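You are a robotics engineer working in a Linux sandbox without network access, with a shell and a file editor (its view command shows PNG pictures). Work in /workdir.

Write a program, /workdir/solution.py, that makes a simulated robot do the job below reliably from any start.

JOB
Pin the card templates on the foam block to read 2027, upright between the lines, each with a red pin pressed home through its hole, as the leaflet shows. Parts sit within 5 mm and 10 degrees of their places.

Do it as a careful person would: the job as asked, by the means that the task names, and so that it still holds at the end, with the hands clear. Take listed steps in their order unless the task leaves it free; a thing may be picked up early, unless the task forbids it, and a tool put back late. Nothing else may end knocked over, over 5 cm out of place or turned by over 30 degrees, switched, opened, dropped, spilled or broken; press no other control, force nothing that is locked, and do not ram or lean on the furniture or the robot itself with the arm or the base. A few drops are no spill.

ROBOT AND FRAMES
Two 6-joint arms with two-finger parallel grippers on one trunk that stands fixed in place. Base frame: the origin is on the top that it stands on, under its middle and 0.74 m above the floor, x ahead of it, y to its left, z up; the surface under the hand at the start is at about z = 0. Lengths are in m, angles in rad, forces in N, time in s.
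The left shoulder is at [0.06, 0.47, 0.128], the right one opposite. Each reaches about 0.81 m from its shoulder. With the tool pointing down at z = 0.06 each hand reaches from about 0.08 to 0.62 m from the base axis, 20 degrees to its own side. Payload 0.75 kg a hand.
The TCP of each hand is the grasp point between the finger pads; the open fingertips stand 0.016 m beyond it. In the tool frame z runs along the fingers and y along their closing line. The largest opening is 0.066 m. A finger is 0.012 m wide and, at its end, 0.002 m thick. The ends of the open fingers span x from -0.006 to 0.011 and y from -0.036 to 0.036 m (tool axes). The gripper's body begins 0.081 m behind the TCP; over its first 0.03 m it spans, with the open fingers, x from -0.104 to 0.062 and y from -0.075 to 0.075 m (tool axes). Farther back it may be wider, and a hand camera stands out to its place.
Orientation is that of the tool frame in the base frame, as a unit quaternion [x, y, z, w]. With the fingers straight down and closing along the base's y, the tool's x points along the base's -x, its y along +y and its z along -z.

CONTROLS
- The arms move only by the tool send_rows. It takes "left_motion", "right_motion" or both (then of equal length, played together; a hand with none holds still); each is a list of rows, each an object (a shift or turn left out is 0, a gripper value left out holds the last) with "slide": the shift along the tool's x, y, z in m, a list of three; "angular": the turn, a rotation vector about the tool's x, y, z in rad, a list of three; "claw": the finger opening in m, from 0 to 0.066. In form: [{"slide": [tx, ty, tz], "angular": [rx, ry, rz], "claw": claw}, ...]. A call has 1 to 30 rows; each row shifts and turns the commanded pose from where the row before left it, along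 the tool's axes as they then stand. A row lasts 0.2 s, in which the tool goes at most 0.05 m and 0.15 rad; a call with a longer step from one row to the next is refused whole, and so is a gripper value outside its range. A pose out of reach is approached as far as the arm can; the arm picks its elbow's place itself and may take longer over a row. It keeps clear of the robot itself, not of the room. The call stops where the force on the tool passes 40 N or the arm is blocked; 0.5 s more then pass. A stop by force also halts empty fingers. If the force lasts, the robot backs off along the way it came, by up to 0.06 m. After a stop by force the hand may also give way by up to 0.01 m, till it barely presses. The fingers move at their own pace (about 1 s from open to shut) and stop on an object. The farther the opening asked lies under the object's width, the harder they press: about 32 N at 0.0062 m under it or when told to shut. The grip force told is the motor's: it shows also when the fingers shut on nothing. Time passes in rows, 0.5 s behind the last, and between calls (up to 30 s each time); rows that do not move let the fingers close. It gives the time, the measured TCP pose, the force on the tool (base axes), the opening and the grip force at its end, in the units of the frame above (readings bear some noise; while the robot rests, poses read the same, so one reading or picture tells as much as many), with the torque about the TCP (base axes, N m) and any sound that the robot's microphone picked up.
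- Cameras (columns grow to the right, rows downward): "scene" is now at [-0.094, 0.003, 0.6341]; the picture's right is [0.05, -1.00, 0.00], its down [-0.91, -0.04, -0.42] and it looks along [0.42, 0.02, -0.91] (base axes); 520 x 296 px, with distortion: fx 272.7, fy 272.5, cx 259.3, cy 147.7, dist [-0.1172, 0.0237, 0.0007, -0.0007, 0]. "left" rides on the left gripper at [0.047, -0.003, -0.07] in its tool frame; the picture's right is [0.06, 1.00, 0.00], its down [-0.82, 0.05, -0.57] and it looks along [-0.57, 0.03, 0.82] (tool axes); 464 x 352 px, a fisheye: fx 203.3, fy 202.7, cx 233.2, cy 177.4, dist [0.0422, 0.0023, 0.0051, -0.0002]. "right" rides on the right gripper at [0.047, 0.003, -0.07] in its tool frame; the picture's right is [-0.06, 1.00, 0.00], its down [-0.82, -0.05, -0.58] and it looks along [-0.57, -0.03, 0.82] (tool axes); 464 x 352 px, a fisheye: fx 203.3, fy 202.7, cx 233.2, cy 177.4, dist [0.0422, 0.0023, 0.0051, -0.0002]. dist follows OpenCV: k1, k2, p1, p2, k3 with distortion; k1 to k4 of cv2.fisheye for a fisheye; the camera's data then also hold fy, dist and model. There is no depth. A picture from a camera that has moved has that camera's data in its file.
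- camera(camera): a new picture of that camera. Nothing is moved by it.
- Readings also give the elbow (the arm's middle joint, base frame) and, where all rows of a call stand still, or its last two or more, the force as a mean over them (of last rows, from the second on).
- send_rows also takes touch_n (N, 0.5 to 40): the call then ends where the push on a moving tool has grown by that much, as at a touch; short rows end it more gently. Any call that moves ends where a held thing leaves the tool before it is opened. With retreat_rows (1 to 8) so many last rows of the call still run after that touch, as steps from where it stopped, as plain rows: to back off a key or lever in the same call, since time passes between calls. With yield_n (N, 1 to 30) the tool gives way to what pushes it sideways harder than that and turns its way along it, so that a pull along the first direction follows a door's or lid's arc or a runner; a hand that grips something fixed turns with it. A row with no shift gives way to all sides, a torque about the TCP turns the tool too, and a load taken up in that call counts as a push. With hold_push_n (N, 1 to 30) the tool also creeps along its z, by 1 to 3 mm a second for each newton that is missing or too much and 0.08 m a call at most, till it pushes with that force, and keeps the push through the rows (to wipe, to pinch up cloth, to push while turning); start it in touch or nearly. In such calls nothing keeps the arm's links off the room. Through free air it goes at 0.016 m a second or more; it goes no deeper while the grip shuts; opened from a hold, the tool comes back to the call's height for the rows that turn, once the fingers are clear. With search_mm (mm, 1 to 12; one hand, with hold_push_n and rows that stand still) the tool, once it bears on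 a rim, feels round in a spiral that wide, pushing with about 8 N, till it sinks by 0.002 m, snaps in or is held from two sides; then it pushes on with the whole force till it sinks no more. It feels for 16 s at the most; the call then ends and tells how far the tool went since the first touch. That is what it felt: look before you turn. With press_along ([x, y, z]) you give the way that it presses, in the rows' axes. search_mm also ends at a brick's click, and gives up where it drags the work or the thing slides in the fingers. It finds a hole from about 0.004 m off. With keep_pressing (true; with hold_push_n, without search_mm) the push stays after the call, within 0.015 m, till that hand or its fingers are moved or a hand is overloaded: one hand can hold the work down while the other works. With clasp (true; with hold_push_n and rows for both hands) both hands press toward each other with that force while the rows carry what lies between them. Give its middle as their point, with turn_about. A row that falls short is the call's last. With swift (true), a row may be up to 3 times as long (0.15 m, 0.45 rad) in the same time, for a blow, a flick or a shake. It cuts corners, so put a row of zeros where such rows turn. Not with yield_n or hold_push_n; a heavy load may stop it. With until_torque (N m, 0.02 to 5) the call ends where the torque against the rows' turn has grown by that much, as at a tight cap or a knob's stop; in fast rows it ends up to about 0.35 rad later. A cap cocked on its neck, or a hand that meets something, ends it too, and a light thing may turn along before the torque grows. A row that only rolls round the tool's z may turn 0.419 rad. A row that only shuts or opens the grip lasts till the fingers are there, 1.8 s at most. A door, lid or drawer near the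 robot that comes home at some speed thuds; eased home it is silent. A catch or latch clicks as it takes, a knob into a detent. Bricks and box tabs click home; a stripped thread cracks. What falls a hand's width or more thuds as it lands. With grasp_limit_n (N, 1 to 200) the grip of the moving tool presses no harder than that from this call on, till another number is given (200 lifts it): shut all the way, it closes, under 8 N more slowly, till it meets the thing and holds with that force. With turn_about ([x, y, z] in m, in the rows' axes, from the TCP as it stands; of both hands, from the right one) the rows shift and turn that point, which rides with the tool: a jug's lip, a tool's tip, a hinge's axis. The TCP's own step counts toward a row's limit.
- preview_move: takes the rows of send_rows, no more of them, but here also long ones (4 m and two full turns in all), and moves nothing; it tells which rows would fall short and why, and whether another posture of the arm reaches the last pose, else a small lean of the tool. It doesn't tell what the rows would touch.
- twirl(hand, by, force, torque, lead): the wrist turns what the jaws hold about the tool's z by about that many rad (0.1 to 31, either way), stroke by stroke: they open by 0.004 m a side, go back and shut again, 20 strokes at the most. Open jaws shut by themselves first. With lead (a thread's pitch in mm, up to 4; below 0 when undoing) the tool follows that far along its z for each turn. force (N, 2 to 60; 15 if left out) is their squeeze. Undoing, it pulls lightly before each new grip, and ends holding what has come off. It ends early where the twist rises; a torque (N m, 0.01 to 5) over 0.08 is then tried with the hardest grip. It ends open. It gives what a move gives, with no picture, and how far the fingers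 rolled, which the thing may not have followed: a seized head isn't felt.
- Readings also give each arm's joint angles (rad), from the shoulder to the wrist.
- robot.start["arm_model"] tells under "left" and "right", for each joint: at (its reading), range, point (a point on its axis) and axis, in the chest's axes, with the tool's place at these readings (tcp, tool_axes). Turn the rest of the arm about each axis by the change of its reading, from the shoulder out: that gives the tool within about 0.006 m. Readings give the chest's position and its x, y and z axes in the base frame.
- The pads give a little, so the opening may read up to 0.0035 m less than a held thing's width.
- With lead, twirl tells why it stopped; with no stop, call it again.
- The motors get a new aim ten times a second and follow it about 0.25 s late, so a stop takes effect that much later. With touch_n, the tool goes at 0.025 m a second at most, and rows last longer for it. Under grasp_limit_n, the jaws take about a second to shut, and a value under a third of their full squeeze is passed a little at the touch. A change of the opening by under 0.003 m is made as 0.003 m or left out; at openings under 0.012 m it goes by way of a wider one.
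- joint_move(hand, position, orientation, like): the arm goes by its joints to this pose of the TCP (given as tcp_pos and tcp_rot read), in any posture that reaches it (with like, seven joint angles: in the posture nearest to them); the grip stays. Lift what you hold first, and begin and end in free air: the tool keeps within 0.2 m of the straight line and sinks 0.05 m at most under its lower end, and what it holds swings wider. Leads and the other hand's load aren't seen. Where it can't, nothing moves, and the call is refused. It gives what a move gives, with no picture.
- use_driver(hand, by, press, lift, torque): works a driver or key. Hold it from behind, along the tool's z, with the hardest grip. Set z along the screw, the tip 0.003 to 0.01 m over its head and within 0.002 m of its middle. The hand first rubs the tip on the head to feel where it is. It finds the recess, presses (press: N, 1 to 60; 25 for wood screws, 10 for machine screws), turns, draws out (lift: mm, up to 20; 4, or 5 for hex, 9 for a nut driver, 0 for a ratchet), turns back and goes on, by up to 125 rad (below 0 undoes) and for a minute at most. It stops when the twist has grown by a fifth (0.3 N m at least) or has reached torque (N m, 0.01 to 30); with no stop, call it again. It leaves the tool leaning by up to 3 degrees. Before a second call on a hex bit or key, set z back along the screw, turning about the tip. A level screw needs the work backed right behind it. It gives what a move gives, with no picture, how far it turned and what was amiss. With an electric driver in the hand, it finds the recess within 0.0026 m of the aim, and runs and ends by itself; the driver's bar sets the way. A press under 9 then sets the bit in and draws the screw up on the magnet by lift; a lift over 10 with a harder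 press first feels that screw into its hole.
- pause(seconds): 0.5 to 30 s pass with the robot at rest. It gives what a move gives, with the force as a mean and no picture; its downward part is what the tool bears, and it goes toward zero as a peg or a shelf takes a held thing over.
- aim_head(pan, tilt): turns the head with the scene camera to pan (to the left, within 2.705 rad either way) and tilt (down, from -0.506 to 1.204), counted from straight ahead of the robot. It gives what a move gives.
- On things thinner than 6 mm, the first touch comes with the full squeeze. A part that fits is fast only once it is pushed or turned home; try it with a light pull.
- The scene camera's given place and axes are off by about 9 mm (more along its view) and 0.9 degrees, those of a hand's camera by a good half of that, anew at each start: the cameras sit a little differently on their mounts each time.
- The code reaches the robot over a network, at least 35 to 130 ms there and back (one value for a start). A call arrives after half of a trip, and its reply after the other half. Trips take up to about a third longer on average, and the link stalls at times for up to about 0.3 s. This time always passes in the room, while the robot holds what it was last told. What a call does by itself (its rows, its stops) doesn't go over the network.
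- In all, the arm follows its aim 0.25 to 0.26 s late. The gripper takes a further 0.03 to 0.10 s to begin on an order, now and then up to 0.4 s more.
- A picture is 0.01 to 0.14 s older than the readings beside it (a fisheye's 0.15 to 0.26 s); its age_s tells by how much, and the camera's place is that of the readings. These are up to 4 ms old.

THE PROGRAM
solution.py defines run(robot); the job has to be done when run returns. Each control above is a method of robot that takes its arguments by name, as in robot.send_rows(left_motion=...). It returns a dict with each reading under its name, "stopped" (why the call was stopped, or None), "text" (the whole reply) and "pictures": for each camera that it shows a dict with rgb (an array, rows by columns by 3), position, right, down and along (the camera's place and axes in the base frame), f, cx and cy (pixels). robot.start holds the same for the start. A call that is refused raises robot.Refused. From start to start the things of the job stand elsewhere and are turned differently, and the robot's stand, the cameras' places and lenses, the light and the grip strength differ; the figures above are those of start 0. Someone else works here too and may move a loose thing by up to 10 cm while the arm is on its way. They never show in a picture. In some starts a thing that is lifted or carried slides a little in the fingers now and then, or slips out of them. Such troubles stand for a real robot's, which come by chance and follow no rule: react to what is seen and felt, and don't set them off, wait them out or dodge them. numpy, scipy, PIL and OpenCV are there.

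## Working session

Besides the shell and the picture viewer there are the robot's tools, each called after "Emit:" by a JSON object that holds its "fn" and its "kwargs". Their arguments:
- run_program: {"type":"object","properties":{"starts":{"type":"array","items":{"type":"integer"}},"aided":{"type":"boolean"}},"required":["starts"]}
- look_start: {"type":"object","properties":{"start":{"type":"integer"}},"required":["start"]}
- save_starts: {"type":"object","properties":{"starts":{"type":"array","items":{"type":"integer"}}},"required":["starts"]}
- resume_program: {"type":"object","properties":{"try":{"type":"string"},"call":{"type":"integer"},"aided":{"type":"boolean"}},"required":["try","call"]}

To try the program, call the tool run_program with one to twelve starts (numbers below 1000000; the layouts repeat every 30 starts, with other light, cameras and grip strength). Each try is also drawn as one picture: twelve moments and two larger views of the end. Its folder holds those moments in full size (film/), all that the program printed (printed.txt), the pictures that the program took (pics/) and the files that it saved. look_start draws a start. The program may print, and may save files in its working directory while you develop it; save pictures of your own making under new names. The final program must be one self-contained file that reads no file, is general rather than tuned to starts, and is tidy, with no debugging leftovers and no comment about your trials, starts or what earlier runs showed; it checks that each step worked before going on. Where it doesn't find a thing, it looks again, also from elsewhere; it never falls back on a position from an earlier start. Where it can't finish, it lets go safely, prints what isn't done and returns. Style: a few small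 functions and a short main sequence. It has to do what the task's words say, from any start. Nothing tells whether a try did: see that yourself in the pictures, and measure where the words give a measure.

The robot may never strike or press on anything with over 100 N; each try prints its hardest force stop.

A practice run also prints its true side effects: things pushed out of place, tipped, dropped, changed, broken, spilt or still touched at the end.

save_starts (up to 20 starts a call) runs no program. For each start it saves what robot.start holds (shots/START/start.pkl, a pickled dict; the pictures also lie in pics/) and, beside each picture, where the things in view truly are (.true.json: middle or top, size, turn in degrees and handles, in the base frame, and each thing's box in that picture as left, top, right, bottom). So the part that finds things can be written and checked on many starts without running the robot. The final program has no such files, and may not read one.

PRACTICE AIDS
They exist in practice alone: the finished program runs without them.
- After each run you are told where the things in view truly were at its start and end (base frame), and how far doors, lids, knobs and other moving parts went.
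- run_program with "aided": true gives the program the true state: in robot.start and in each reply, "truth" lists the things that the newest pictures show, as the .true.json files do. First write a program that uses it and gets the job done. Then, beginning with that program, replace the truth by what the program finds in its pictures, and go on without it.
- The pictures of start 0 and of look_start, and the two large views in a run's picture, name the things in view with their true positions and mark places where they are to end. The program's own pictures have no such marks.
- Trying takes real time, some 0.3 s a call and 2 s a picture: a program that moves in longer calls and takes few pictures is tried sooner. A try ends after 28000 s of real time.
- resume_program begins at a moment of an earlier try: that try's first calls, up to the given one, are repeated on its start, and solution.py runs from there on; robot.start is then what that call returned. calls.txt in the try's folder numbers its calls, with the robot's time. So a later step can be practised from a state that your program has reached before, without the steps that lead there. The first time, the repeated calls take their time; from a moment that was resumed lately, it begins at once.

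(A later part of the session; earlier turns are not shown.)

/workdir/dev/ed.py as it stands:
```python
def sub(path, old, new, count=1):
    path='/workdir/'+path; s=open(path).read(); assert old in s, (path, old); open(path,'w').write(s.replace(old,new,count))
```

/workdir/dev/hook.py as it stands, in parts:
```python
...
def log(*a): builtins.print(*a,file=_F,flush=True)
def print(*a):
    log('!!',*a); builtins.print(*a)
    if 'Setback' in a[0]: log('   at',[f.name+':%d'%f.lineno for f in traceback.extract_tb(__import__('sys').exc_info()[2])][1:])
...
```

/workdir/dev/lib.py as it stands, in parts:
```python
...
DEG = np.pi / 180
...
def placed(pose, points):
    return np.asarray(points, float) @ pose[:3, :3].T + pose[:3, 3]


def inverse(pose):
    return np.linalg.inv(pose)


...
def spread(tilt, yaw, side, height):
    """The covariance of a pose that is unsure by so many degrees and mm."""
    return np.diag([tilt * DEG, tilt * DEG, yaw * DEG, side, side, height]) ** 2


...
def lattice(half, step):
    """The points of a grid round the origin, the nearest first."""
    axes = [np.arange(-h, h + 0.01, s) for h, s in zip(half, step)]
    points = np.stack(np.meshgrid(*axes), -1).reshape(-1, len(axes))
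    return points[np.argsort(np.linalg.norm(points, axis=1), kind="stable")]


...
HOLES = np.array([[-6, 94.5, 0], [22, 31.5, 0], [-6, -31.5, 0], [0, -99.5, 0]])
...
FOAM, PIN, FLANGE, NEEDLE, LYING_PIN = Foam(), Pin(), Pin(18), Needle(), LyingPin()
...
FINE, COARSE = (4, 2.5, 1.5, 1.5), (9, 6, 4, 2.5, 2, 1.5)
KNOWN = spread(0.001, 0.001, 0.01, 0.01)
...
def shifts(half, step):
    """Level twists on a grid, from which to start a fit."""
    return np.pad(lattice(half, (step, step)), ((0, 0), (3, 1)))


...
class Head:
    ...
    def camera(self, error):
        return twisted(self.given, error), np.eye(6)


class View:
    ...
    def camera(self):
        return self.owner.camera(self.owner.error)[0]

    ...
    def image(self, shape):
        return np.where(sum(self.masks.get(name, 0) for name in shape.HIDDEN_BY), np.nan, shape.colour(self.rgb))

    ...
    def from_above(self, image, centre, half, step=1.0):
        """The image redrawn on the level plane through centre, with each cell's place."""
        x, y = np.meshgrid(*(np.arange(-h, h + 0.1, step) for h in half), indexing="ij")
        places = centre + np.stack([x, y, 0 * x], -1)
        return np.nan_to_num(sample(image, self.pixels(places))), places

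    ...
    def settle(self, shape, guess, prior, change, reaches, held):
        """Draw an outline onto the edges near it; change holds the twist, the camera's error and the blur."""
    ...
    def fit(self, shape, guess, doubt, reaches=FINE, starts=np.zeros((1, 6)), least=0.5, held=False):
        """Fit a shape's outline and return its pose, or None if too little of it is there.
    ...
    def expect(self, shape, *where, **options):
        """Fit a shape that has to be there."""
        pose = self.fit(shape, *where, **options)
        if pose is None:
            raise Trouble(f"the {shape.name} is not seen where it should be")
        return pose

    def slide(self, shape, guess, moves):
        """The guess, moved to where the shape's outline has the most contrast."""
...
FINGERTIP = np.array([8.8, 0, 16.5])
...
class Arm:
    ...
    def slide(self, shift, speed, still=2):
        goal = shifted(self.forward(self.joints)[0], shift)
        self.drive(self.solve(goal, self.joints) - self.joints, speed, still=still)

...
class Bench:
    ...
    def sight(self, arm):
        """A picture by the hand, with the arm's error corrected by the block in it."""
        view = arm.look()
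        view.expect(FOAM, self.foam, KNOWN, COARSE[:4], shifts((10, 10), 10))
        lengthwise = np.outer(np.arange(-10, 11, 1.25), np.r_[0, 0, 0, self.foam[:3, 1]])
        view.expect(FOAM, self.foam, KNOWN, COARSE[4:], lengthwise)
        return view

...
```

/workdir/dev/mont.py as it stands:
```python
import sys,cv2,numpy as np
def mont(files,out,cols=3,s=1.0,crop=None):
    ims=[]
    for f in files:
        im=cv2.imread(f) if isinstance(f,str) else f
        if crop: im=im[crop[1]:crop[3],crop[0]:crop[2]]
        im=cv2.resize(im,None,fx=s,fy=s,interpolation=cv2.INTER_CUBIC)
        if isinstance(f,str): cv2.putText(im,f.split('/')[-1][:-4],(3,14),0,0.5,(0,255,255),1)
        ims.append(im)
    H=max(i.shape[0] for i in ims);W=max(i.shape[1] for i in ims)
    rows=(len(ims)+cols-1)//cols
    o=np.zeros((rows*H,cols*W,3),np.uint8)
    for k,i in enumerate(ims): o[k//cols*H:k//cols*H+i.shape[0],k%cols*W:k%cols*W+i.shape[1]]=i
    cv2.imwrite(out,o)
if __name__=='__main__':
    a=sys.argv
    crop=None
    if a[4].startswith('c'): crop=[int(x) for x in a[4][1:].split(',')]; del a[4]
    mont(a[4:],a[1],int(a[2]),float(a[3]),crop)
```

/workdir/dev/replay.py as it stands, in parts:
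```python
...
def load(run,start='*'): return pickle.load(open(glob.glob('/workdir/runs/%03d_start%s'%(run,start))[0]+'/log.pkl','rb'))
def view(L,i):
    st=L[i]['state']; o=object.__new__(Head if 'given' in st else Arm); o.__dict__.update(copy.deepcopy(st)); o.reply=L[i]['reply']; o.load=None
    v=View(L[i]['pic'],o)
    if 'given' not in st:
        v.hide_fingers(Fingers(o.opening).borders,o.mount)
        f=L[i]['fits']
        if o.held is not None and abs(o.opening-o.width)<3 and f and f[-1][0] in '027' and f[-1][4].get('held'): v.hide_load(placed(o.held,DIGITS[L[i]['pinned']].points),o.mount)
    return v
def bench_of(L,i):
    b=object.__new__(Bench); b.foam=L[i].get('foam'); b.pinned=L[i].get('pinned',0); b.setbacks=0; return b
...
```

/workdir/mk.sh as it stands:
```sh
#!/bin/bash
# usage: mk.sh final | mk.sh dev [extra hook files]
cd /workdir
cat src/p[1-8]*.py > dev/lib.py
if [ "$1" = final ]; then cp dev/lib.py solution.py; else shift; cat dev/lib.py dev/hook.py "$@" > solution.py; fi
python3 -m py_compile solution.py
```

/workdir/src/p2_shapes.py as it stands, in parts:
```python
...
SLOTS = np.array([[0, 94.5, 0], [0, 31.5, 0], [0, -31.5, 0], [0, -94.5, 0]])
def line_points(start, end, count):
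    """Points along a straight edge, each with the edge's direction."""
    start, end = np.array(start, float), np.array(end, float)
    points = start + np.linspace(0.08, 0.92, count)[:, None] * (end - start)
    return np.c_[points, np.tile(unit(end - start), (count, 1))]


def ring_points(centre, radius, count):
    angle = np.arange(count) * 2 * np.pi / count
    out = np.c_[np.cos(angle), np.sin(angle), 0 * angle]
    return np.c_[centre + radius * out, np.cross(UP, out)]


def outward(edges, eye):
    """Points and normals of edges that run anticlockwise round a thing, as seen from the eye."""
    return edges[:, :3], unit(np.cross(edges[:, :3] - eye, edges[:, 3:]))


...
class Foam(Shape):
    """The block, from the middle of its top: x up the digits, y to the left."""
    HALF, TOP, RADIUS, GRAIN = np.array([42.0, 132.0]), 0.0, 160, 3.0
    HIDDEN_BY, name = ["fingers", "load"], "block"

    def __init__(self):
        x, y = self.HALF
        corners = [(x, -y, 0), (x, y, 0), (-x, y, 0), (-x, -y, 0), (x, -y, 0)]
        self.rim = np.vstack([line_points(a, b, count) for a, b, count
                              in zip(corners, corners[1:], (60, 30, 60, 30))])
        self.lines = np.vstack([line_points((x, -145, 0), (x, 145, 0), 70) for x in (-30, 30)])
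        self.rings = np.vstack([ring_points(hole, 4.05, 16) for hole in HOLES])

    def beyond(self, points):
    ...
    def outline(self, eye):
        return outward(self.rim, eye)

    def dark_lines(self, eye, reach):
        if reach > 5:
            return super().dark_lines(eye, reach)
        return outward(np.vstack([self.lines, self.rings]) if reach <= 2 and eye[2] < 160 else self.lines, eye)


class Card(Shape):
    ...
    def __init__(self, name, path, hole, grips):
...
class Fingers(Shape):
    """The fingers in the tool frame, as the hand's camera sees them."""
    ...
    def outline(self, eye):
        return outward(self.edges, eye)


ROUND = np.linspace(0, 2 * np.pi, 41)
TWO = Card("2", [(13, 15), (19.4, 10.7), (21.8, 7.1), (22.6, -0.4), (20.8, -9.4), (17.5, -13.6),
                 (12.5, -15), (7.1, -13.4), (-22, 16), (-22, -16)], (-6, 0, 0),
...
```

View /workdir/v/a.png

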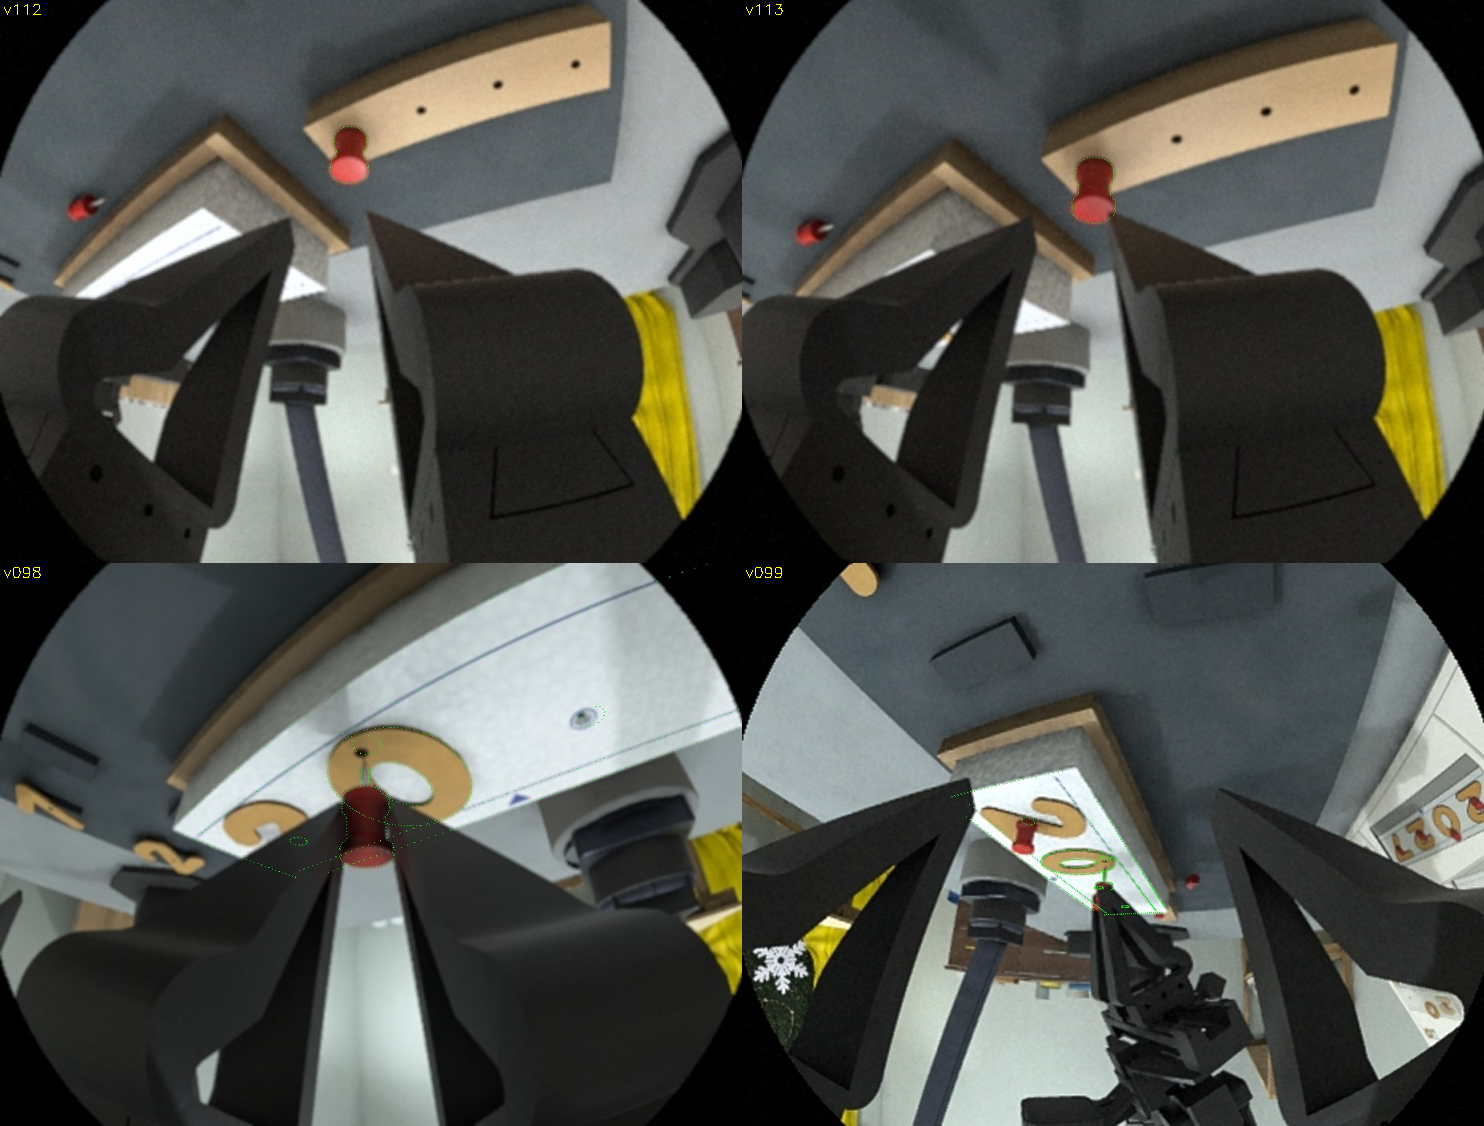

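```bash
cd /workdir; cat > /tmp/z.py <<'E'
import sys; sys.path.insert(0,'/workdir/dev')
from replay import *
a=cv2.imread('/workdir/runs/026_start15/v001.jpg'); b=cv2.imread('/workdir/runs/026_start24/v098.jpg')
L=load(26,15); s=pickle.load(open('/workdir/shots/15/start.pkl','rb'))['pictures']['right']['rgb']
c=cv2.resize(s[...,::-1],None,fx=2,fy=2,interpolation=cv2.INTER_CUBIC)
cv2.imwrite('/workdir/v/a.png',np.vstack([np.hstack([a[150:500,80:850],c[150:500,80:850]]),cv2.resize(b[100:420,170:940],None,fx=2,fy=2,interpolation=cv2.INTER_NEAREST)[:,:1540][:, :1540] if False else cv2.resize(b[100:420,158:928],None,fx=2,fy=2,interpolation=cv2.INTER_NEAREST)]))
E
python3 /tmp/z.py
```

```text
(no output)
```

View /workdir/v/a.png

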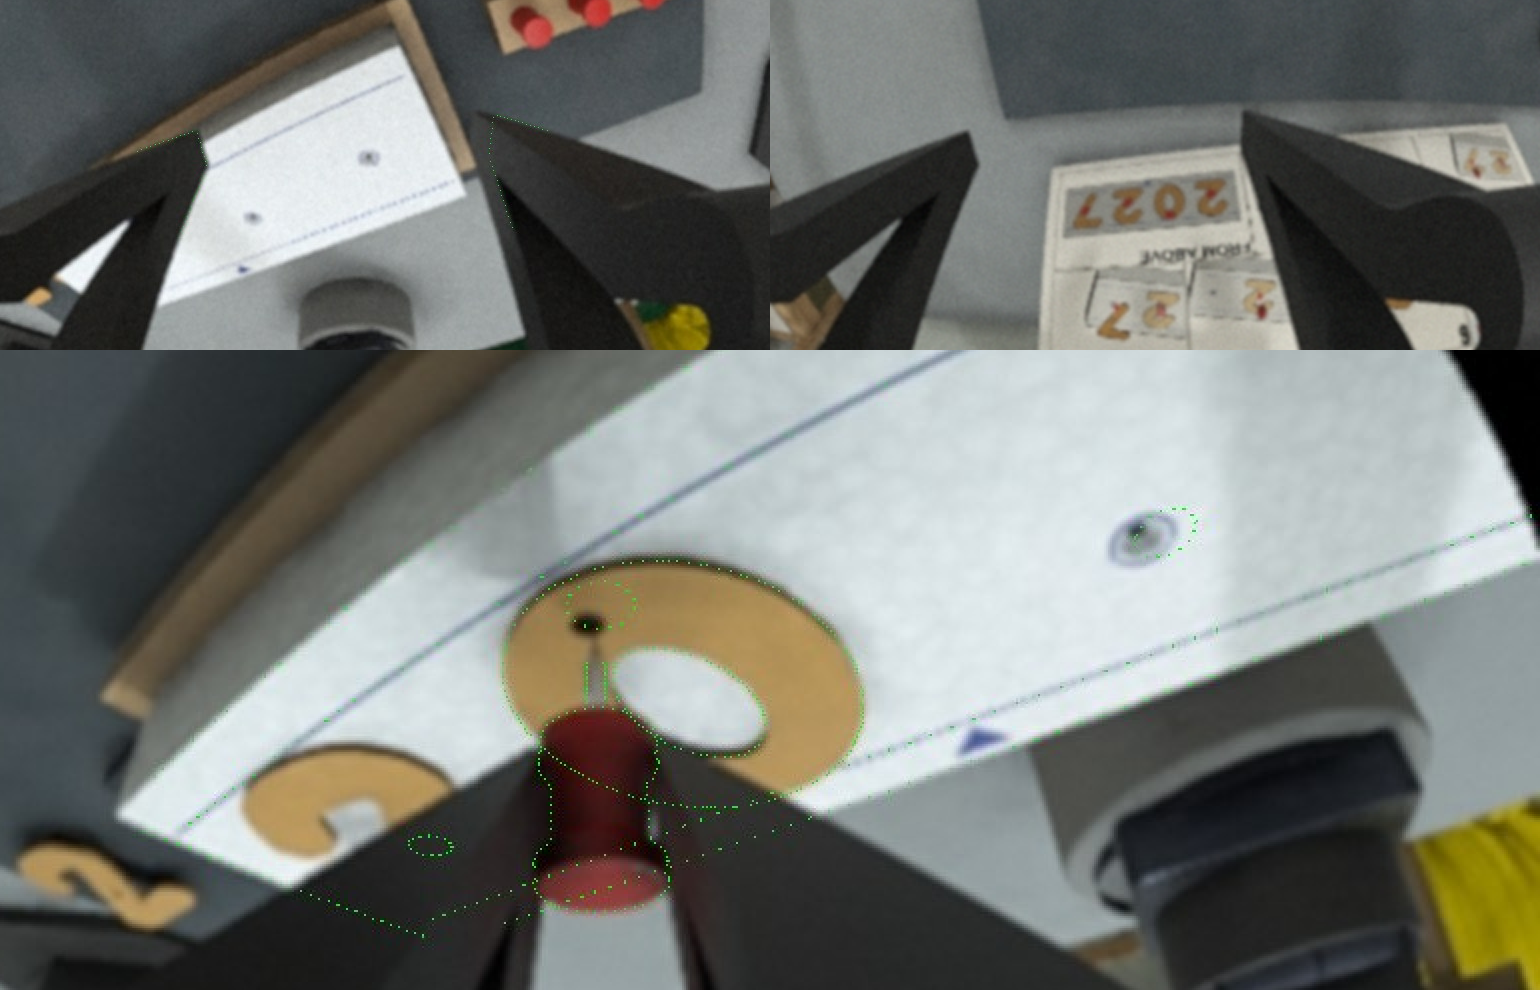

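```bash
cd /workdir; cat > dev/c1.py <<'E'
from replay import *
import re
# gold calibration from the max over all wide-open views
for d in sorted(glob.glob('/workdir/runs/02[3-6]_start*')):
    L=pickle.load(open(d+'/log.pkl','rb')); out=[]
    for side in ('right','left'):
        idx=[i for i,l in enumerate(L) if l['state'].get('side')==side and l['reply'][side+'_opening']>0.0655]
        v=view(L,idx[-1]); a=v.owner; m=[f[6] for f in L[idx[0]]['fits'] if f[0]=='Fingers'][0]
        v.rgb=np.max([L[i]['pic']['rgb'] for i in idx[:8]],0).astype('float32')
        sh=Fingers(a.opening)
        g=v.slide(sh,a.pose,lattice((6,6,12),(1.2,1.2,2))@v.camera[:3,:3].T)
        s=v.fit(sh,g,spread(0.3,0.3,5,5),(3,2,1.5,1.5),held=True)
        out.append('%s m%.2f>%.2f n%d %s'%(side[0],m,v.match,len(idx),placed(inverse(a.pose)@s,FINGERTIP)-FINGERTIP))
    print(d[-11:],' | '.join(out))
E
cd dev; python3 c1.py
```

```text
023_start11 r m0.99>1.00 n3 [ 0.06 -0.07 -0.05] | l m1.00>1.00 n15 [ 0.12 -0.02 -0.3 ]
023_start30 r m1.00>1.00 n6 [-0.01 -0.07  0.02] | l m0.99>1.00 n27 [ 0.14  0.01 -0.32]
024_start10 r m0.72>1.00 n10 [ 0.26 -0.14 -0.24] | l m1.00>0.97 n18 [0.01 0.07 0.15]
024_start11 r m0.99>1.00 n7 [ 0.13 -0.06 -0.23] | l m1.00>1.00 n32 [ 0.   -0.02 -0.04]
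/024_start6 r m0.79>1.00 n6 [ 0.03  0.01 -0.26] | l m1.00>0.99 n24 [0.02 0.08 0.03]
/024_start9 r m0.99>1.00 n5 [ 0.16 -0.1  -0.27] | l m1.00>1.00 n31 [ 0.01  0.04 -0.06]
025_start15 r m0.74>0.90 n30 [-1.93 -3.18  5.73] | l m0.99>1.00 n31 [ 0.01  0.   -0.21]
025_start16 r m0.97>0.97 n21 [ 0.28 -0.09 -0.74] | l m1.00>0.97 n38 [-0.02  0.02 -0.11]
025_start17 r m1.00>1.00 n16 [ 0.07  0.03 -0.31] | l m1.00>1.00 n49 [ 0.08 -0.08 -0.35]
025_start18 r m1.00>1.00 n11 [ 0.03 -0.07  0.16] | l m0.99>0.88 n39 [ 0.01  0.13 -0.35]
025_start19 r m1.00>1.00 n13 [-0.07 -0.04  0.01] | l m1.00>1.00 n44 [-0.02 -0.02 -0.12]
025_start20 r m1.00>1.00 n11 [-0.06 -0.01  0.04] | l m0.93>1.00 n36 [-0.14  0.04  0.05]
025_start21 r m0.97>1.00 n9 [-0.01  0.07 -0.25] | l m0.99>1.00 n30 [ 0.08 -0.15 -0.66]
025_start22 r m0.97>1.00 n11 [ 0.04 -0.04 -0.16] | l m0.93>1.00 n35 [-0.03  0.06 -0.21]
026_start15 r m0.74>0.86 n17 [-1.91 -3.2   5.86] | l m0.99>1.00 n42 [ 0.04 -0.01 -0.22]
026_start16 r m0.99>0.96 n13 [ 0.05 -0.07 -0.37] | l m0.97>1.00 n25 [-0.21  0.15  0.23]
026_start19 r m1.00>1.00 n7 [ 0.   -0.08  0.13] | l m1.00>1.00 n24 [-0.07 -0.08 -0.06]
026_start23 r m1.00>1.00 n27 [ 0.17  0.03 -0.49] | l m0.99>1.00 n72 [-0.02 -0.01 -0.02]
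026_start24 r m0.96>1.00 n17 [ 0.12 -0.06 -0.62] | l m0.97>1.00 n50 [-0.01  0.01 -0.01]
026_start26 r m0.94>1.00 n25 [-0.01  0.13 -0.6 ] | l m1.00>0.90 n83 [ 0.07  0.08 -0.39]
026_start27 r m1.00>1.00 n29 [ 0.02 -0.06 -0.04] | l m1.00>0.99 n122 [ 0.09  0.11 -0.51]
026_start28 r m1.00>1.00 n21 [-0.01 -0.03 -0.14] | l m1.00>0.97 n17 [ 0.01 -0.07 -0.22]
```

```bash
cd /workdir; cat > dev/c2.py <<'E'
from replay import *
for d in sorted(glob.glob('/workdir/runs/02[6]_start*')):
    L=pickle.load(open(d+'/log.pkl','rb')); print(d[-11:])
    i=0
    while i<len(L):
        l=L[i]; names=[f[0] for f in l['fits']]
        if l['state'].get('side')=='right' and 'Needle' in names:
            b=bench_of(L,i); first=[f for f in l['fits'] if f[0] in '027'][0][1]
            j=i
            while j+2<len(L) and L[j+2]['state'].get('side')=='right' and 'Needle' in [f[0] for f in L[j+2]['fits']]: j+=2
            last=[f for f in L[j]['fits'] if f[0] in '027'][0][5]
            T=l['truth']; blk=[t for t in T if 'block' in t['name']][0]
            cs=[np.array(t['centre'])*1000-np.array(blk['centre'])*1000-SLOTS[b.pinned] for t in T if 'card' in t['name']]
            c=min(cs,key=lambda c:np.hypot(*c[:2]))
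            print('   slot',b.pinned,'v',i,'left',(inverse(b.slot)@first)[:2,3].round(1),'right',(inverse(b.slot)@last)[:2,3].round(1),'true',c[:2].round(1))
            i=j+1
        i+=1
E
cd dev; python3 c2.py
```

```text
026_start15
   slot 0 v 25 left [ 1.1 -0.4] right [ 1.1 -1. ] true [ 1.  -0.5]
   slot 1 v 92 left [-0.2  0. ] right [-0.2  2. ] true [0.  0.5]
   slot 2 v 146 left [-1.2 -0.9] right [-1.   0.3] true [-1.   0.5]
   slot 3 v 183 left [-0.8 -1.1] right [-2.1 -0.2] true [-1.  -1.5]
026_start16
   slot 0 v 46 left [ 1.5 -0.5] right [ 1.4 -0.7] true [ 2.  -0.5]
   slot 1 v 73 left [-0.2 -1. ] right [-0.4 -1.6] true [ 0.  -1.5]
026_start19
   slot 0 v 44 left [-1.1  1.1] right [-1.   0.8] true [-1.   0.5]
   slot 1 v 71 left [1.7 1.1] right [1.6 0.4] true [ 2.  -0.5]
   slot 2 v 98 left [-0.1  1.7] right [-0.   1.6] true [0.  1.5]
   slot 3 v 135 left [0.4 0.3] right [0.4 0.4] true [0.  0.5]
026_start23
   slot 0 v 45 left [-0.7  1. ] right [-0.7  0.9] true [-1.   1.5]
026_start24
   slot 0 v 56 left [ 0.2 -1.1] right [ 0.4 -1.9] true [ 0.  -1.5]
   slot 1 v 94 left [-0.2 -0.3] right [-0.2  1.9] true [ 0.  -0.5]
   slot 1 v 115 left [-0.2 -1. ] right [-0.2  1.2] true [ 0.  -0.5]
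   slot 2 v 185 left [-0.6  0.3] right [-0.3 -0.1] true [0.  0.5]
   slot 3 v 212 left [0.1 0.5] right [ 1.  -0.1] true [0.  1.5]
026_start26
   slot 0 v 25 left [ 1.4 -0.3] right [ 1.3 -1. ] true [ 1.  -0.5]
   slot 1 v 52 left [-0.3 -1. ] right [-0.2 -1.7] true [ 0.  -1.5]
026_start27
   slot 0 v 46 left [-0.5 -0.5] right [-0.4 -0.9] true [-1.  -0.5]
   slot 1 v 73 left [-0.8  1.2] right [-0.8  3. ] true [-1.   0.5]
026_start28
   slot 0 v 34 left [ 0.5 -0.2] right [ 0.6 -0.2] true [ 1.  -0.5]
   slot 1 v 61 left [ 0.3 -0.8] right [ 0.3 -1.1] true [ 0.  -0.5]
```

```bash
cd /workdir; cat > dev/c3.py <<'E'
from replay import *
import lib
def ringoff(v,b):
    # where the rings truly show, relative to the model, in block axes
    out=[]
    for h in HOLES[b.pinned+1:]:
        c=placed(b.foam,h); im,pl=v.from_above(v.image(FOAM),c,(14,14),0.25)
        if (im==0).mean()>0.1: continue
        r=np.hypot(*np.mgrid[-24:25,-24:25])*0.25; t=-np.exp(-((r-4.05)/0.5)**2).astype('float32')
        s=cv2.matchTemplate(im.astype('float32'),t,cv2.TM_CCOEFF_NORMED,mask=(r>2.6).astype('float32')); i,j=np.unravel_index(s.argmax(),s.shape)
        out.append('%s s%.2f'%((pl[i+24,j+24]-c)[:2].round(1),s.max()))
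    return out
if __name__=='__main__':
  for run,start,i0 in ((26,24,92),(26,15,90),(26,27,71)):
    L=load(run,start)
    for i in (i0,i0+1,i0+2):
        v=view(L,i); b=bench_of(L,i); a=v.owner
        print(start,i,'before',ringoff(v,b))
        v.expect(FOAM,b.foam,KNOWN,COARSE[:4],shifts((10,10),10)); print('   coarse',ringoff(v,b))
        prior=np.linalg.inv(block_diag(KNOWN,a.cov,[[.04]])); cam,basis=a.camera(a.error); print('   sd',np.sqrt(np.diag(basis@a.cov@basis.T))/[DEG,DEG,DEG,1,1,1])
        res=[]
        for s in np.arange(-5,5.1,1.25):
            st=np.zeros(len(prior)); st[4]=s
            sc,m,ch,_=v.settle(FOAM,b.foam,prior,st,COARSE[4:],False)
            res.append('%.1f:%.0f(%.1f)/%.1f'%(s,sc,ch@prior@ch,(basis@ch[6:-1])[4]))
        print('   ',' '.join(res))
E
cd dev; python3 c3.py
```

```text
24 92 before ['[ 2.5 -0.8] s0.53']
   coarse ['[0.5 2.8] s0.54']
   sd [0.2  0.44 0.16 0.28 1.53 1.33]
    -5.0:167(1.6)/1.5 -3.8:167(1.5)/1.4 -2.5:165(1.5)/1.3 -1.2:164(1.5)/1.4 0.0:166(1.4)/1.3 1.2:164(1.3)/1.3 2.5:163(1.5)/1.4 3.8:165(1.4)/1.4 5.0:165(1.3)/1.3
24 93 before ['[0.5 4. ] s0.58']
   coarse ['[0.5 3.5] s0.59']
   sd [0.11 0.2  0.1  0.19 0.6  0.58]
    -5.0:156(0.7)/-0.3 -3.8:156(0.8)/-0.3 -2.5:157(0.3)/0.0 -1.2:159(0.3)/-0.1 0.0:159(0.4)/-0.1 1.2:159(0.3)/-0.1 2.5:159(0.4)/-0.1 3.8:159(0.3)/-0.1 5.0:159(0.3)/-0.1
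24 94 before ['[1.2 3.2] s0.59']
   coarse ['[0.5 3.5] s0.60']
   sd [0.09 0.17 0.09 0.16 0.5  0.48]
    -5.0:149(0.4)/0.1 -3.8:150(0.4)/-0.1 -2.5:149(0.4)/0.0 -1.2:151(0.8)/-0.3 0.0:149(0.5)/-0.2 1.2:151(0.8)/-0.3 2.5:151(0.8)/-0.3 3.8:150(0.4)/-0.0 5.0:149(0.5)/-0.2
15 90 before ['[2.2 3.8] s0.55']
   coarse ['[0.2 3. ] s0.55']
   sd [0.21 0.48 0.16 0.41 1.59 1.4 ]
    -5.0:159(0.8)/0.5 -3.8:160(0.7)/0.4 -2.5:158(0.9)/0.6 -1.2:158(0.5)/0.3 0.0:157(0.4)/0.3 1.2:157(0.4)/0.2 2.5:158(0.5)/0.3 3.8:158(0.5)/0.3 5.0:157(0.4)/0.3
15 91 before ['[0.5 4. ] s0.64']
   coarse ['[0.5 3.5] s0.64']
   sd [0.12 0.2  0.11 0.24 0.5  0.55]
    -5.0:144(0.7)/-0.2 -3.8:144(0.8)/-0.1 -2.5:145(0.5)/-0.1 -1.2:145(0.6)/-0.1 0.0:144(0.6)/-0.2 1.2:145(0.6)/-0.0 2.5:145(0.5)/-0.1 3.8:145(0.5)/-0.1 5.0:144(0.5)/-0.2
15 92 before ['[1.  3.5] s0.67']
   coarse ['[0.5 3.8] s0.67']
   sd [0.1  0.17 0.1  0.18 0.54 0.48]
    -5.0:134(0.2)/0.0 -3.8:134(0.2)/0.0 -2.5:135(0.2)/0.0 -1.2:135(0.1)/0.1 0.0:134(0.1)/0.0 1.2:135(0.2)/0.0 2.5:134(0.1)/0.0 3.8:134(0.1)/0.0 5.0:134(0.2)/0.0
27 71 before ['[1.5 0. ] s0.61']
   coarse ['[0.2 1.8] s0.61']
   sd [0.22 0.49 0.17 0.35 1.69 1.62]
    -5.0:152(3.1)/2.3 -3.8:160(1.6)/1.2 -2.5:161(1.4)/1.1 -1.2:160(1.4)/1.2 0.0:160(1.4)/1.1 1.2:161(1.4)/1.0 2.5:160(1.6)/1.3 3.8:161(1.4)/1.2 5.0:163(2.1)/1.6
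27 72 before ['[0.5 3.5] s0.64']
   coarse ['[0.2 3.5] s0.63']
   sd [0.14 0.32 0.12 0.27 1.13 0.99]
    -5.0:152(0.2)/-0.0 -3.8:151(0.3)/0.1 -2.5:150(0.3)/-0.0 -1.2:151(0.3)/-0.1 0.0:153(0.3)/-0.2 1.2:152(0.3)/-0.2 2.5:153(0.4)/-0.3 3.8:151(0.3)/-0.1 5.0:150(0.3)/-0.2
27 73 before ['[1.  3.2] s0.67']
   coarse ['[0.2 3.5] s0.66']
   sd [0.12 0.21 0.1  0.2  0.68 0.62]
    -5.0:138(0.2)/-0.0 -3.8:138(0.3)/-0.1 -2.5:140(0.2)/-0.1 -1.2:138(0.2)/0.1 0.0:140(0.3)/-0.2 1.2:141(0.2)/0.1 2.5:140(0.2)/0.1 3.8:141(0.3)/-0.2 5.0:140(0.2)/0.0
```

```bash
cd /workdir; cat > dev/c4.py <<'E'
from replay import *
ims=[]
for run,start,i in ((26,24,94),(26,15,92),(26,27,73),(26,16,73),(26,19,71),(26,28,61),(26,26,52),(26,19,44),(26,19,98),(26,19,72),(26,24,95),(26,19,69)):
    L=load(run,start); v=view(L,i); b=bench_of(L,i)
    h=HOLES[b.pinned+1]; c=placed(b.foam,h); im,pl=v.from_above(v.image(FOAM),c,(12,12),0.1)
    ims.append(im[::-1,::-1])
cv2.imwrite('/workdir/v/a.png',np.vstack([np.hstack(ims[:6]),np.hstack(ims[6:])]))
E
cd dev; python3 c4.py
```

```text
[ WARN:0@1.584] global loadsave.cpp:1063 imwrite_ Unsupported depth image for selected encoder is fallbacked to CV_8U.
```

View /workdir/v/a.png

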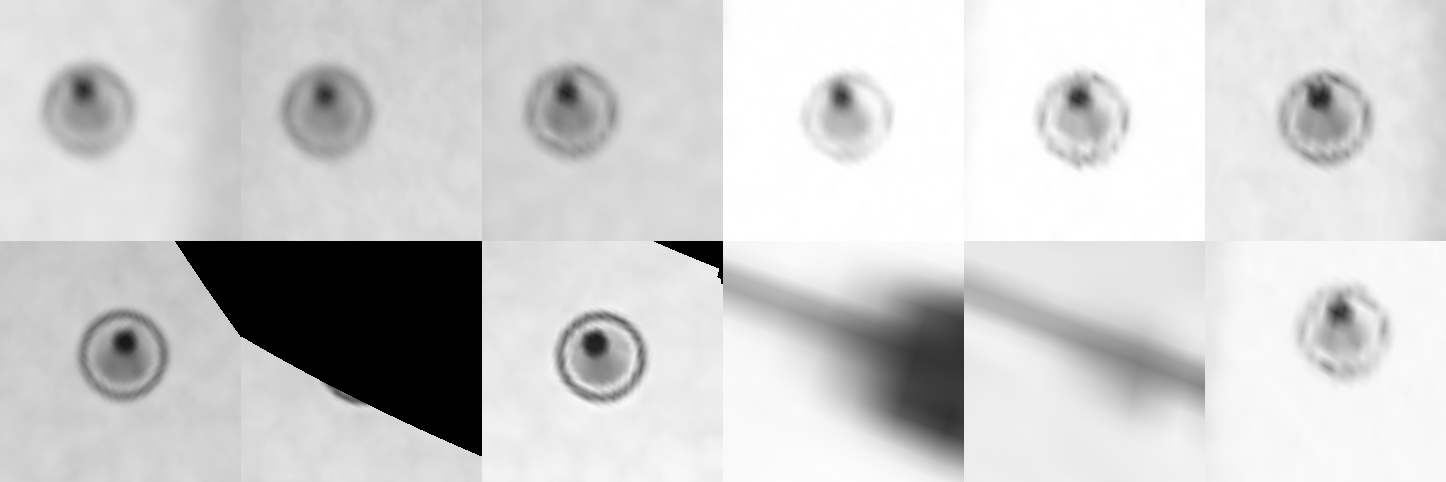

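```bash
cd /workdir; cat > /tmp/e3.py <<'E'
import sys; sys.path.insert(0,'/workdir/dev')
from ed import sub
P='src/p2_shapes.py'
sub(P,'''    """The block, from the middle of its top: x up the digits, y to the left."""''','''    """The block with the rings round some holes, from the middle of its top: x up the digits, y to the left."""''')
sub(P,'''    def __init__(self):
        x, y = self.HALF
        corners = [(x, -y, 0), (x, y, 0), (-x, y, 0), (-x, -y, 0), (x, -y, 0)]
        self.rim = np.vstack([line_points(a, b, count) for a, b, count
                              in zip(corners, corners[1:], (60, 30, 60, 30))])
        self.lines = np.vstack([line_points((x, -145, 0), (x, 145, 0), 70) for x in (-30, 30)])
        self.rings = np.vstack([ring_points(hole, 4.05, 16) for hole in HOLES])
''','''    def __init__(self, holes=()):
        x, y = self.HALF
        corners = [(x, -y, 0), (x, y, 0), (-x, y, 0), (-x, -y, 0), (x, -y, 0)]
        rim = [line_points(a, b, count) for a, b, count in zip(corners, corners[1:], (60, 30, 60, 30))]
        self.edges = np.vstack(rim + [ring_points(hole, 4.6, 24) * [1, 1, 1, -1, -1, -1] for hole in holes])
        self.lines = np.vstack([line_points((x, -145, 0), (x, 145, 0), 70) for x in (-30, 30)])
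''')
sub(P,'''        return outward(self.rim, eye)

    def dark_lines(self, eye, reach):
        if reach > 5:
            return super().dark_lines(eye, reach)
        return outward(np.vstack([self.lines, self.rings]) if reach <= 2 and eye[2] < 160 else self.lines, eye)
''','''        return outward(self.edges, eye)

    def dark_lines(self, eye, reach):
        return outward(self.lines, eye) if reach < 5 else super().dark_lines(eye, reach)
''')
P='src/p6_bench.py'
sub(P,'''        lengthwise = np.outer(np.arange(-10, 11, 1.25), np.r_[0, 0, 0, self.foam[:3, 1]])
        view.expect(FOAM, self.foam, KNOWN, COARSE[4:], lengthwise)
''','''        lengthwise = np.outer(np.arange(-10, 11, 2), np.r_[0, 0, 0, self.foam[:3, 1]])
        view.fit(Foam(HOLES[self.pinned + 1:]), self.foam, KNOWN, COARSE[3:], lengthwise)
''')
E
cp dev/lib.py /tmp/lib_old.py; python3 /tmp/e3.py; ./mk.sh dev; cat > dev/c5.py <<'E'
# sequential replay of the foam/card fits; compares the card's measured place with the truth
import sys,pickle,glob,copy,importlib.util
sys.path.insert(0,'/workdir/dev')
if len(sys.argv)>2:
    sp=importlib.util.spec_from_file_location('lib',sys.argv[2]); m=importlib.util.module_from_spec(sp); sys.modules['lib']=m; sp.loader.exec_module(m)
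from replay import *
def true_card(L,i,b):
    T=L[i]['truth']; blk=[t for t in T if 'block' in t['name']][0]
    cs=[np.array(t['centre'])*1000-np.array(blk['centre'])*1000-SLOTS[b.pinned] for t in T if 'card' in t['name']]
    return min(cs,key=lambda c:np.hypot(*c[:2]))[:2]
def chain(L,idx,step):
    prev=None
    for i in idx:
        v=view(L,i); a=v.owner; b=bench_of(L,i)
        if prev is not None:
            moved=np.abs(a.joints-prev.joints); drift=0.002+0.02*np.minimum(moved+0.3*moved.max(),0.8)
            a.error,a.cov=prev.error,prev.cov+np.diag(np.r_[drift,0,0,0]**2)
        a.look=lambda v=v: v; b.sight(a); r=step(v,b,i); prev=a
    return r
errs={'l':[],'r':[]}
for d in sorted(glob.glob('/workdir/runs/'+sys.argv[1])):
    L=pickle.load(open(d+'/log.pkl','rb')); out=[]
    nm=lambda i:[f[0] for f in L[i]['fits']] if i<len(L) else []
    side=lambda i:L[i]['state'].get('side') if i<len(L) else None
    for i in range(5,len(L)):
        if side(i)=='right' and 'Needle' in nm(i) and 'Needle' not in nm(i-2):
            idx=[i-2,i-1]+[j for j in (i,i+2,i+4) if side(j)=='right' and 'Needle' in nm(j)]
            st={'laid':[f for f in L[i]['fits'] if f[0] in '027'][0][1]}
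            def step(v,b,j):
                if j>=i: st['laid']=v.expect(b.card,st['laid'],spread(0.01,1,1,0.01),FINE)
                return (inverse(b.slot)@st['laid'])[:2,3]-true_card(L,j,b)
            e=chain(L,idx,step); errs['r'].append(e); out.append('R%d %s'%(L[i]['pinned'],e.round(1)))
        f=L[i]['fits']
        if side(i)=='left' and len(f)>1 and f[0][0]=='Foam' and f[-1][0] in '027' and not f[-1][4].get('held') and all(nm(j)[:1]==['Foam'] and L[j]['fits'][-1][4].get('held') and nm(j)[-1] in '027' for j in (i-3,i-2,i-1)):
            def step(v,b,j):
                if j==i: return (inverse(b.slot)@v.expect(b.card,b.slot,spread(0.01,5,4,0.1),COARSE,shifts((6,6),6)))[:2,3]-true_card(L,j,b)
            e=chain(L,[i-3,i-2,i-1,i],step); errs['l'].append(e); out.append('L%d %s'%(L[i]['pinned'],e.round(1)))
    print(d[-11:],' '.join(out),flush=True)
for k,e in errs.items(): print(k,len(e),np.mean(e,0),np.std(e,0),np.abs(e).max(0))
E
cd dev; (python3 c5.py '02[456]*' /tmp/lib_old.py > /tmp/o1.txt 2>&1 &  python3 c5.py '02[456]*' > /tmp/o2.txt 2>&1; wait); cat /tmp/o1.txt /tmp/o2.txt
```

```text
024_start10 L0 [-0.2  0.2] R0 [-0.1 -0.1] L1 [ 0.1 -0.7] R1 [0.2 3. ] L2 [-0.6 -0.1] R2 [-0.4  0.3] L3 [0.6 0. ] R3 [ 0.8 -0.2]
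024_start11 L0 [-0.1  0.4] R0 [-0.1  0. ] L1 [0.4 1.5] R1 [0.4 0.7] R2 [-0.8 -0.7] R3 [ 0.9 -0.9]
/024_start6 L0 [0.1 0.5] R0 [ 0.1 -0.1] L1 [-0.6  0.2] R1 [-0.6  0.6] L2 [ 0.1 -0. ] R2 [ 0.2 -0.1] L3 [-0.3 -0.1] R3 [-0.3 -0.5]
/024_start9 L0 [-0.4  0.8] R0 [-0.4  0. ] L1 [-0.3 -0.5] R1 [-0.4 -0.8] L2 [ 0.7 -1. ] R2 [ 0.7 -0.4] L3 [ 0.2 -0.2] R3 [0.3 0. ]
025_start15 L0 [ 0.1 -0. ] L0 [-0.3 -0. ]
025_start16 L0 [-0.2  0.2] R0 [ 0.1 -0.2]
025_start17 L0 [0.2 0.6] R0 [0.2 0.2] L1 [0.5 0.7] R1 [0.6 0.7] R1 [ 0.8 -0.1] L2 [-0.1  0.6] R2 [-0.4 -0.3] L3 [1.  0.1] R3 [ 3.3 -1. ]
025_start18 L0 [-0.3  0.7] L0 [-0.  0.] R0 [-0.1  0.5] L1 [ 0.  -0.5] R1 [-0.   1.6] L2 [-0.8 -0.3] R2 [-0.8 -0.2] L3 [ 1.1 -0.9] R3 [ 0.5 -1. ]
025_start19 L0 [-0.   0.3] L0 [-0.5 -0.1] R0 [-0.4 -0.1] L1 [ 0.4 -0.1] R1 [ 0.3 -0.4] L1 [0.5 0.2] R1 [0.3 0.7] L2 [0.5 0.8] R2 [-0.   1.2] L3 [ 0.8 -0.3] R3 [ 0.9 -0.5]
025_start20 L0 [0.4 0.3] R0 [0.5 0.1] L1 [0.2 0.6] R1 [-0.1  0.6] L2 [ 0.9 -1.1] R2 [ 1.  -0.7] L3 [ 1.  -0.8] R3 [ 1.  -0.7]
025_start21 L0 [-0.2  0.7] L0 [-0.2 -0.3] R0 [ 0.1 -0.3] L1 [-0.5  0.3] R1 [-0.4 -0. ] L2 [-0.6 -0.8] R2 [-1.  -0.3] L3 [-0.5 -0.7] R3 [ 1.2 -1. ]
025_start22 L0 [0.2 0.6] R0 [0.5 0. ] L1 [0.5 0.3] R1 [0.5 0.5] L2 [-0.7 -0.6] R2 [-1.  -0.1] L3 [ 0.3 -0.9] R3 [ 1.1 -1.3]
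026_start15 L0 [0.1 0.1] R0 [ 0.1 -0.5] L1 [-0.1 -0.6] R1 [-0.2  1.5] L2 [-0.2 -0.2] R2 [-0.  -0.2] L3 [0.5 0.1] R3 [-1.1  1.3]
026_start16 L0 [-0.3  0.1] R0 [-0.6 -0.2] L1 [-0.2  0.5] R1 [-0.4 -0.1] L2 [-0.  -0.1]
026_start19 L0 [-0.1  0.6] R0 [0.  0.3] L1 [-0.3  1.6] R1 [-0.4  0.9] L2 [-0.1  0.2] R2 [-0.   0.1] R3 [ 0.4 -0.1]
026_start23 L0 [0.5 0.2] L0 [ 0.4 -0.9] R0 [ 0.3 -0.6]
026_start24 L0 [0.2 0.4] R0 [ 0.4 -0.4] L1 [-0.2  0.4] R1 [-0.2  2.4] R1 [-0.2  1.7] L2 [-0.6 -0.2] R2 [-0.3 -0.6] L3 [ 0.1 -1. ] R3 [ 1.  -1.6]
026_start26 L0 [0.4 0.2] R0 [ 0.3 -0.5] L1 [-0.3  0.5] R1 [-0.2 -0.2]
026_start27 L0 [0.5 0. ] R0 [ 0.6 -0.4] L1 [0.2 0.7] R1 [0.2 2.5]
026_start28 L0 [-0.4  0.3] L0 [-0.5  0.3] R0 [-0.4  0.3] L1 [ 0.3 -0.3] R1 [ 0.3 -0.6]
l 68 [0.05 0.05] [0.44 0.56] [1.12 1.58]
r 65 [0.13 0.06] [0.67 0.86] [3.31 2.97]
024_start10 L0 [-0.2  0.2] R0 [-0.1 -0.1] L1 [ 0.  -0.2] R1 [0.1 0.2] L2 [-0.6 -0.2] R2 [-0.4  0.3] L3 [0.6 0.3] R3 [ 0.8 -0.2]
024_start11 L0 [-0.1  0.3] R0 [-0.1  0.1] L1 [0.3 1.5] R1 [0.4 0.7] R2 [-0.8 -0.7] R3 [ 0.9 -0.9]
/024_start6 L0 [0.1 0.6] R0 [ 0.1 -0.1] L1 [-0.6  0.4] R1 [-0.6  0.5] L2 [0.1 0.5] R2 [ 0.2 -0. ] L3 [-0.3 -0.5] R3 [-0.3 -0.5]
/024_start9 L0 [-0.5  0.4] R0 [-0.4  0.1] L1 [-0.3 -0.5] R1 [-0.4 -0.9] L2 [ 0.7 -0.7] R2 [ 0.7 -0.4] L3 [ 0.2 -0.1] R3 [0.3 0. ]
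025_start15 L0 [ 0.1 -0.3] L0 [-0.3 -0.1]
025_start16 L0 [-0.1  0.2] R0 [ 0.1 -0.2]
025_start17 L0 [0.2 0.4] R0 [0.2 0.2] L1 [0.5 0.8] R1 [0.6 0.5] R1 [ 0.8 -0.2] L2 [-0.1  0.3] R2 [-0.4 -0.3] L3 [ 1. -0.] R3 [ 3.3 -1. ]
025_start18 L0 [-0.3  0.5] L0 [-0. -0.] R0 [-0.1  0.6] L1 [-0.  -0.3] R1 [-0.1 -0.6] L2 [-0.8 -0.2] R2 [-0.8 -0.2] L3 [ 1.  -0.7] R3 [ 0.4 -1. ]
025_start19 L0 [-0.   0.4] L0 [-0.5 -0.1] R0 [-0.4  0. ] L1 [ 0.4 -0.5] R1 [ 0.3 -0.6] L1 [ 0.5 -0.1] R1 [ 0.3 -0.5] L2 [0.5 1.1] R2 [0.  1.1] L3 [ 0.8 -0.6] R3 [ 0.9 -0.5]
025_start20 L0 [0.4 0.2] R0 [0.5 0.2] L1 [0.2 0.6] R1 [-0.1  0.4] L2 [ 0.9 -0.9] R2 [ 1.  -0.7] L3 [ 1.  -1.1] R3 [ 1.  -0.7]
025_start21 L0 [-0.3  0.5] L0 [-0.2 -0.3] R0 [ 0.1 -0.2] L1 [-0.6  0.4] R1 [-0.4 -0. ] L2 [-0.6 -0.6] R2 [-1.  -0.4] L3 [-0.5 -0.7] R3 [ 1.1 -0.8]
025_start22 L0 [0.2 0.6] R0 [0.5 0. ] L1 [0.5 0.5] R1 [0.5 0.4] L2 [-0.7 -0.2] R2 [-1.  -0.1] L3 [ 0.2 -0.6] R3 [ 1.1 -1.3]
026_start15 L0 [ 0.  -0.1] R0 [ 0.1 -0.6] L1 [-0.1 -0.3] R1 [-0.2 -0.8] L2 [-0.2 -0. ] R2 [-0.  -0.2] L3 [ 0.4 -0.2] R3 [0.2 0.8]
026_start16 L0 [-0.4 -0.3] R0 [-0.6 -0.1] L1 [-0.2  0.2] R1 [-0.4  0.2] L2 [-0.   0.3]
026_start19 L0 [-0.1  0.6] R0 [0.1 0.4] L1 [-0.3  1.1] R1 [-0.4  0.9] L2 [-0.1  0.3] R2 [-0.1  0.2] R3 [ 0.4 -0.2]
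026_start23 L0 [ 0.5 -0.1] L0 [ 0.4 -0.8] R0 [ 0.3 -0.5]
026_start24 L0 [0.2 0.4] R0 [ 0.4 -0.4] L1 [-0.2  0.4] R1 [-0.3  0.2] R1 [-0.3 -0.4] L2 [-0.6  0.2] R2 [-0.2 -0.7] L3 [ 0.1 -1. ] R3 [ 1.  -1.5]
026_start26 L0 [ 0.3 -0.2] R0 [ 0.3 -0.5] L1 [-0.3  0.6] R1 [-0.2 -0.2]
026_start27 L0 [ 0.5 -0.1] R0 [ 0.6 -0.2] L1 [0.2 0.5] R1 [0.1 0.4]
026_start28 L0 [-0.5 -0. ] L0 [-0.5  0.3] R0 [-0.4  0.4] L1 [ 0.3 -0.3] R1 [ 0.3 -0.6]
l 68 [0.04 0.04] [0.44 0.51] [1.05 1.46]
r 65 [ 0.14 -0.17] [0.65 0.52] [3.33 1.46]
```

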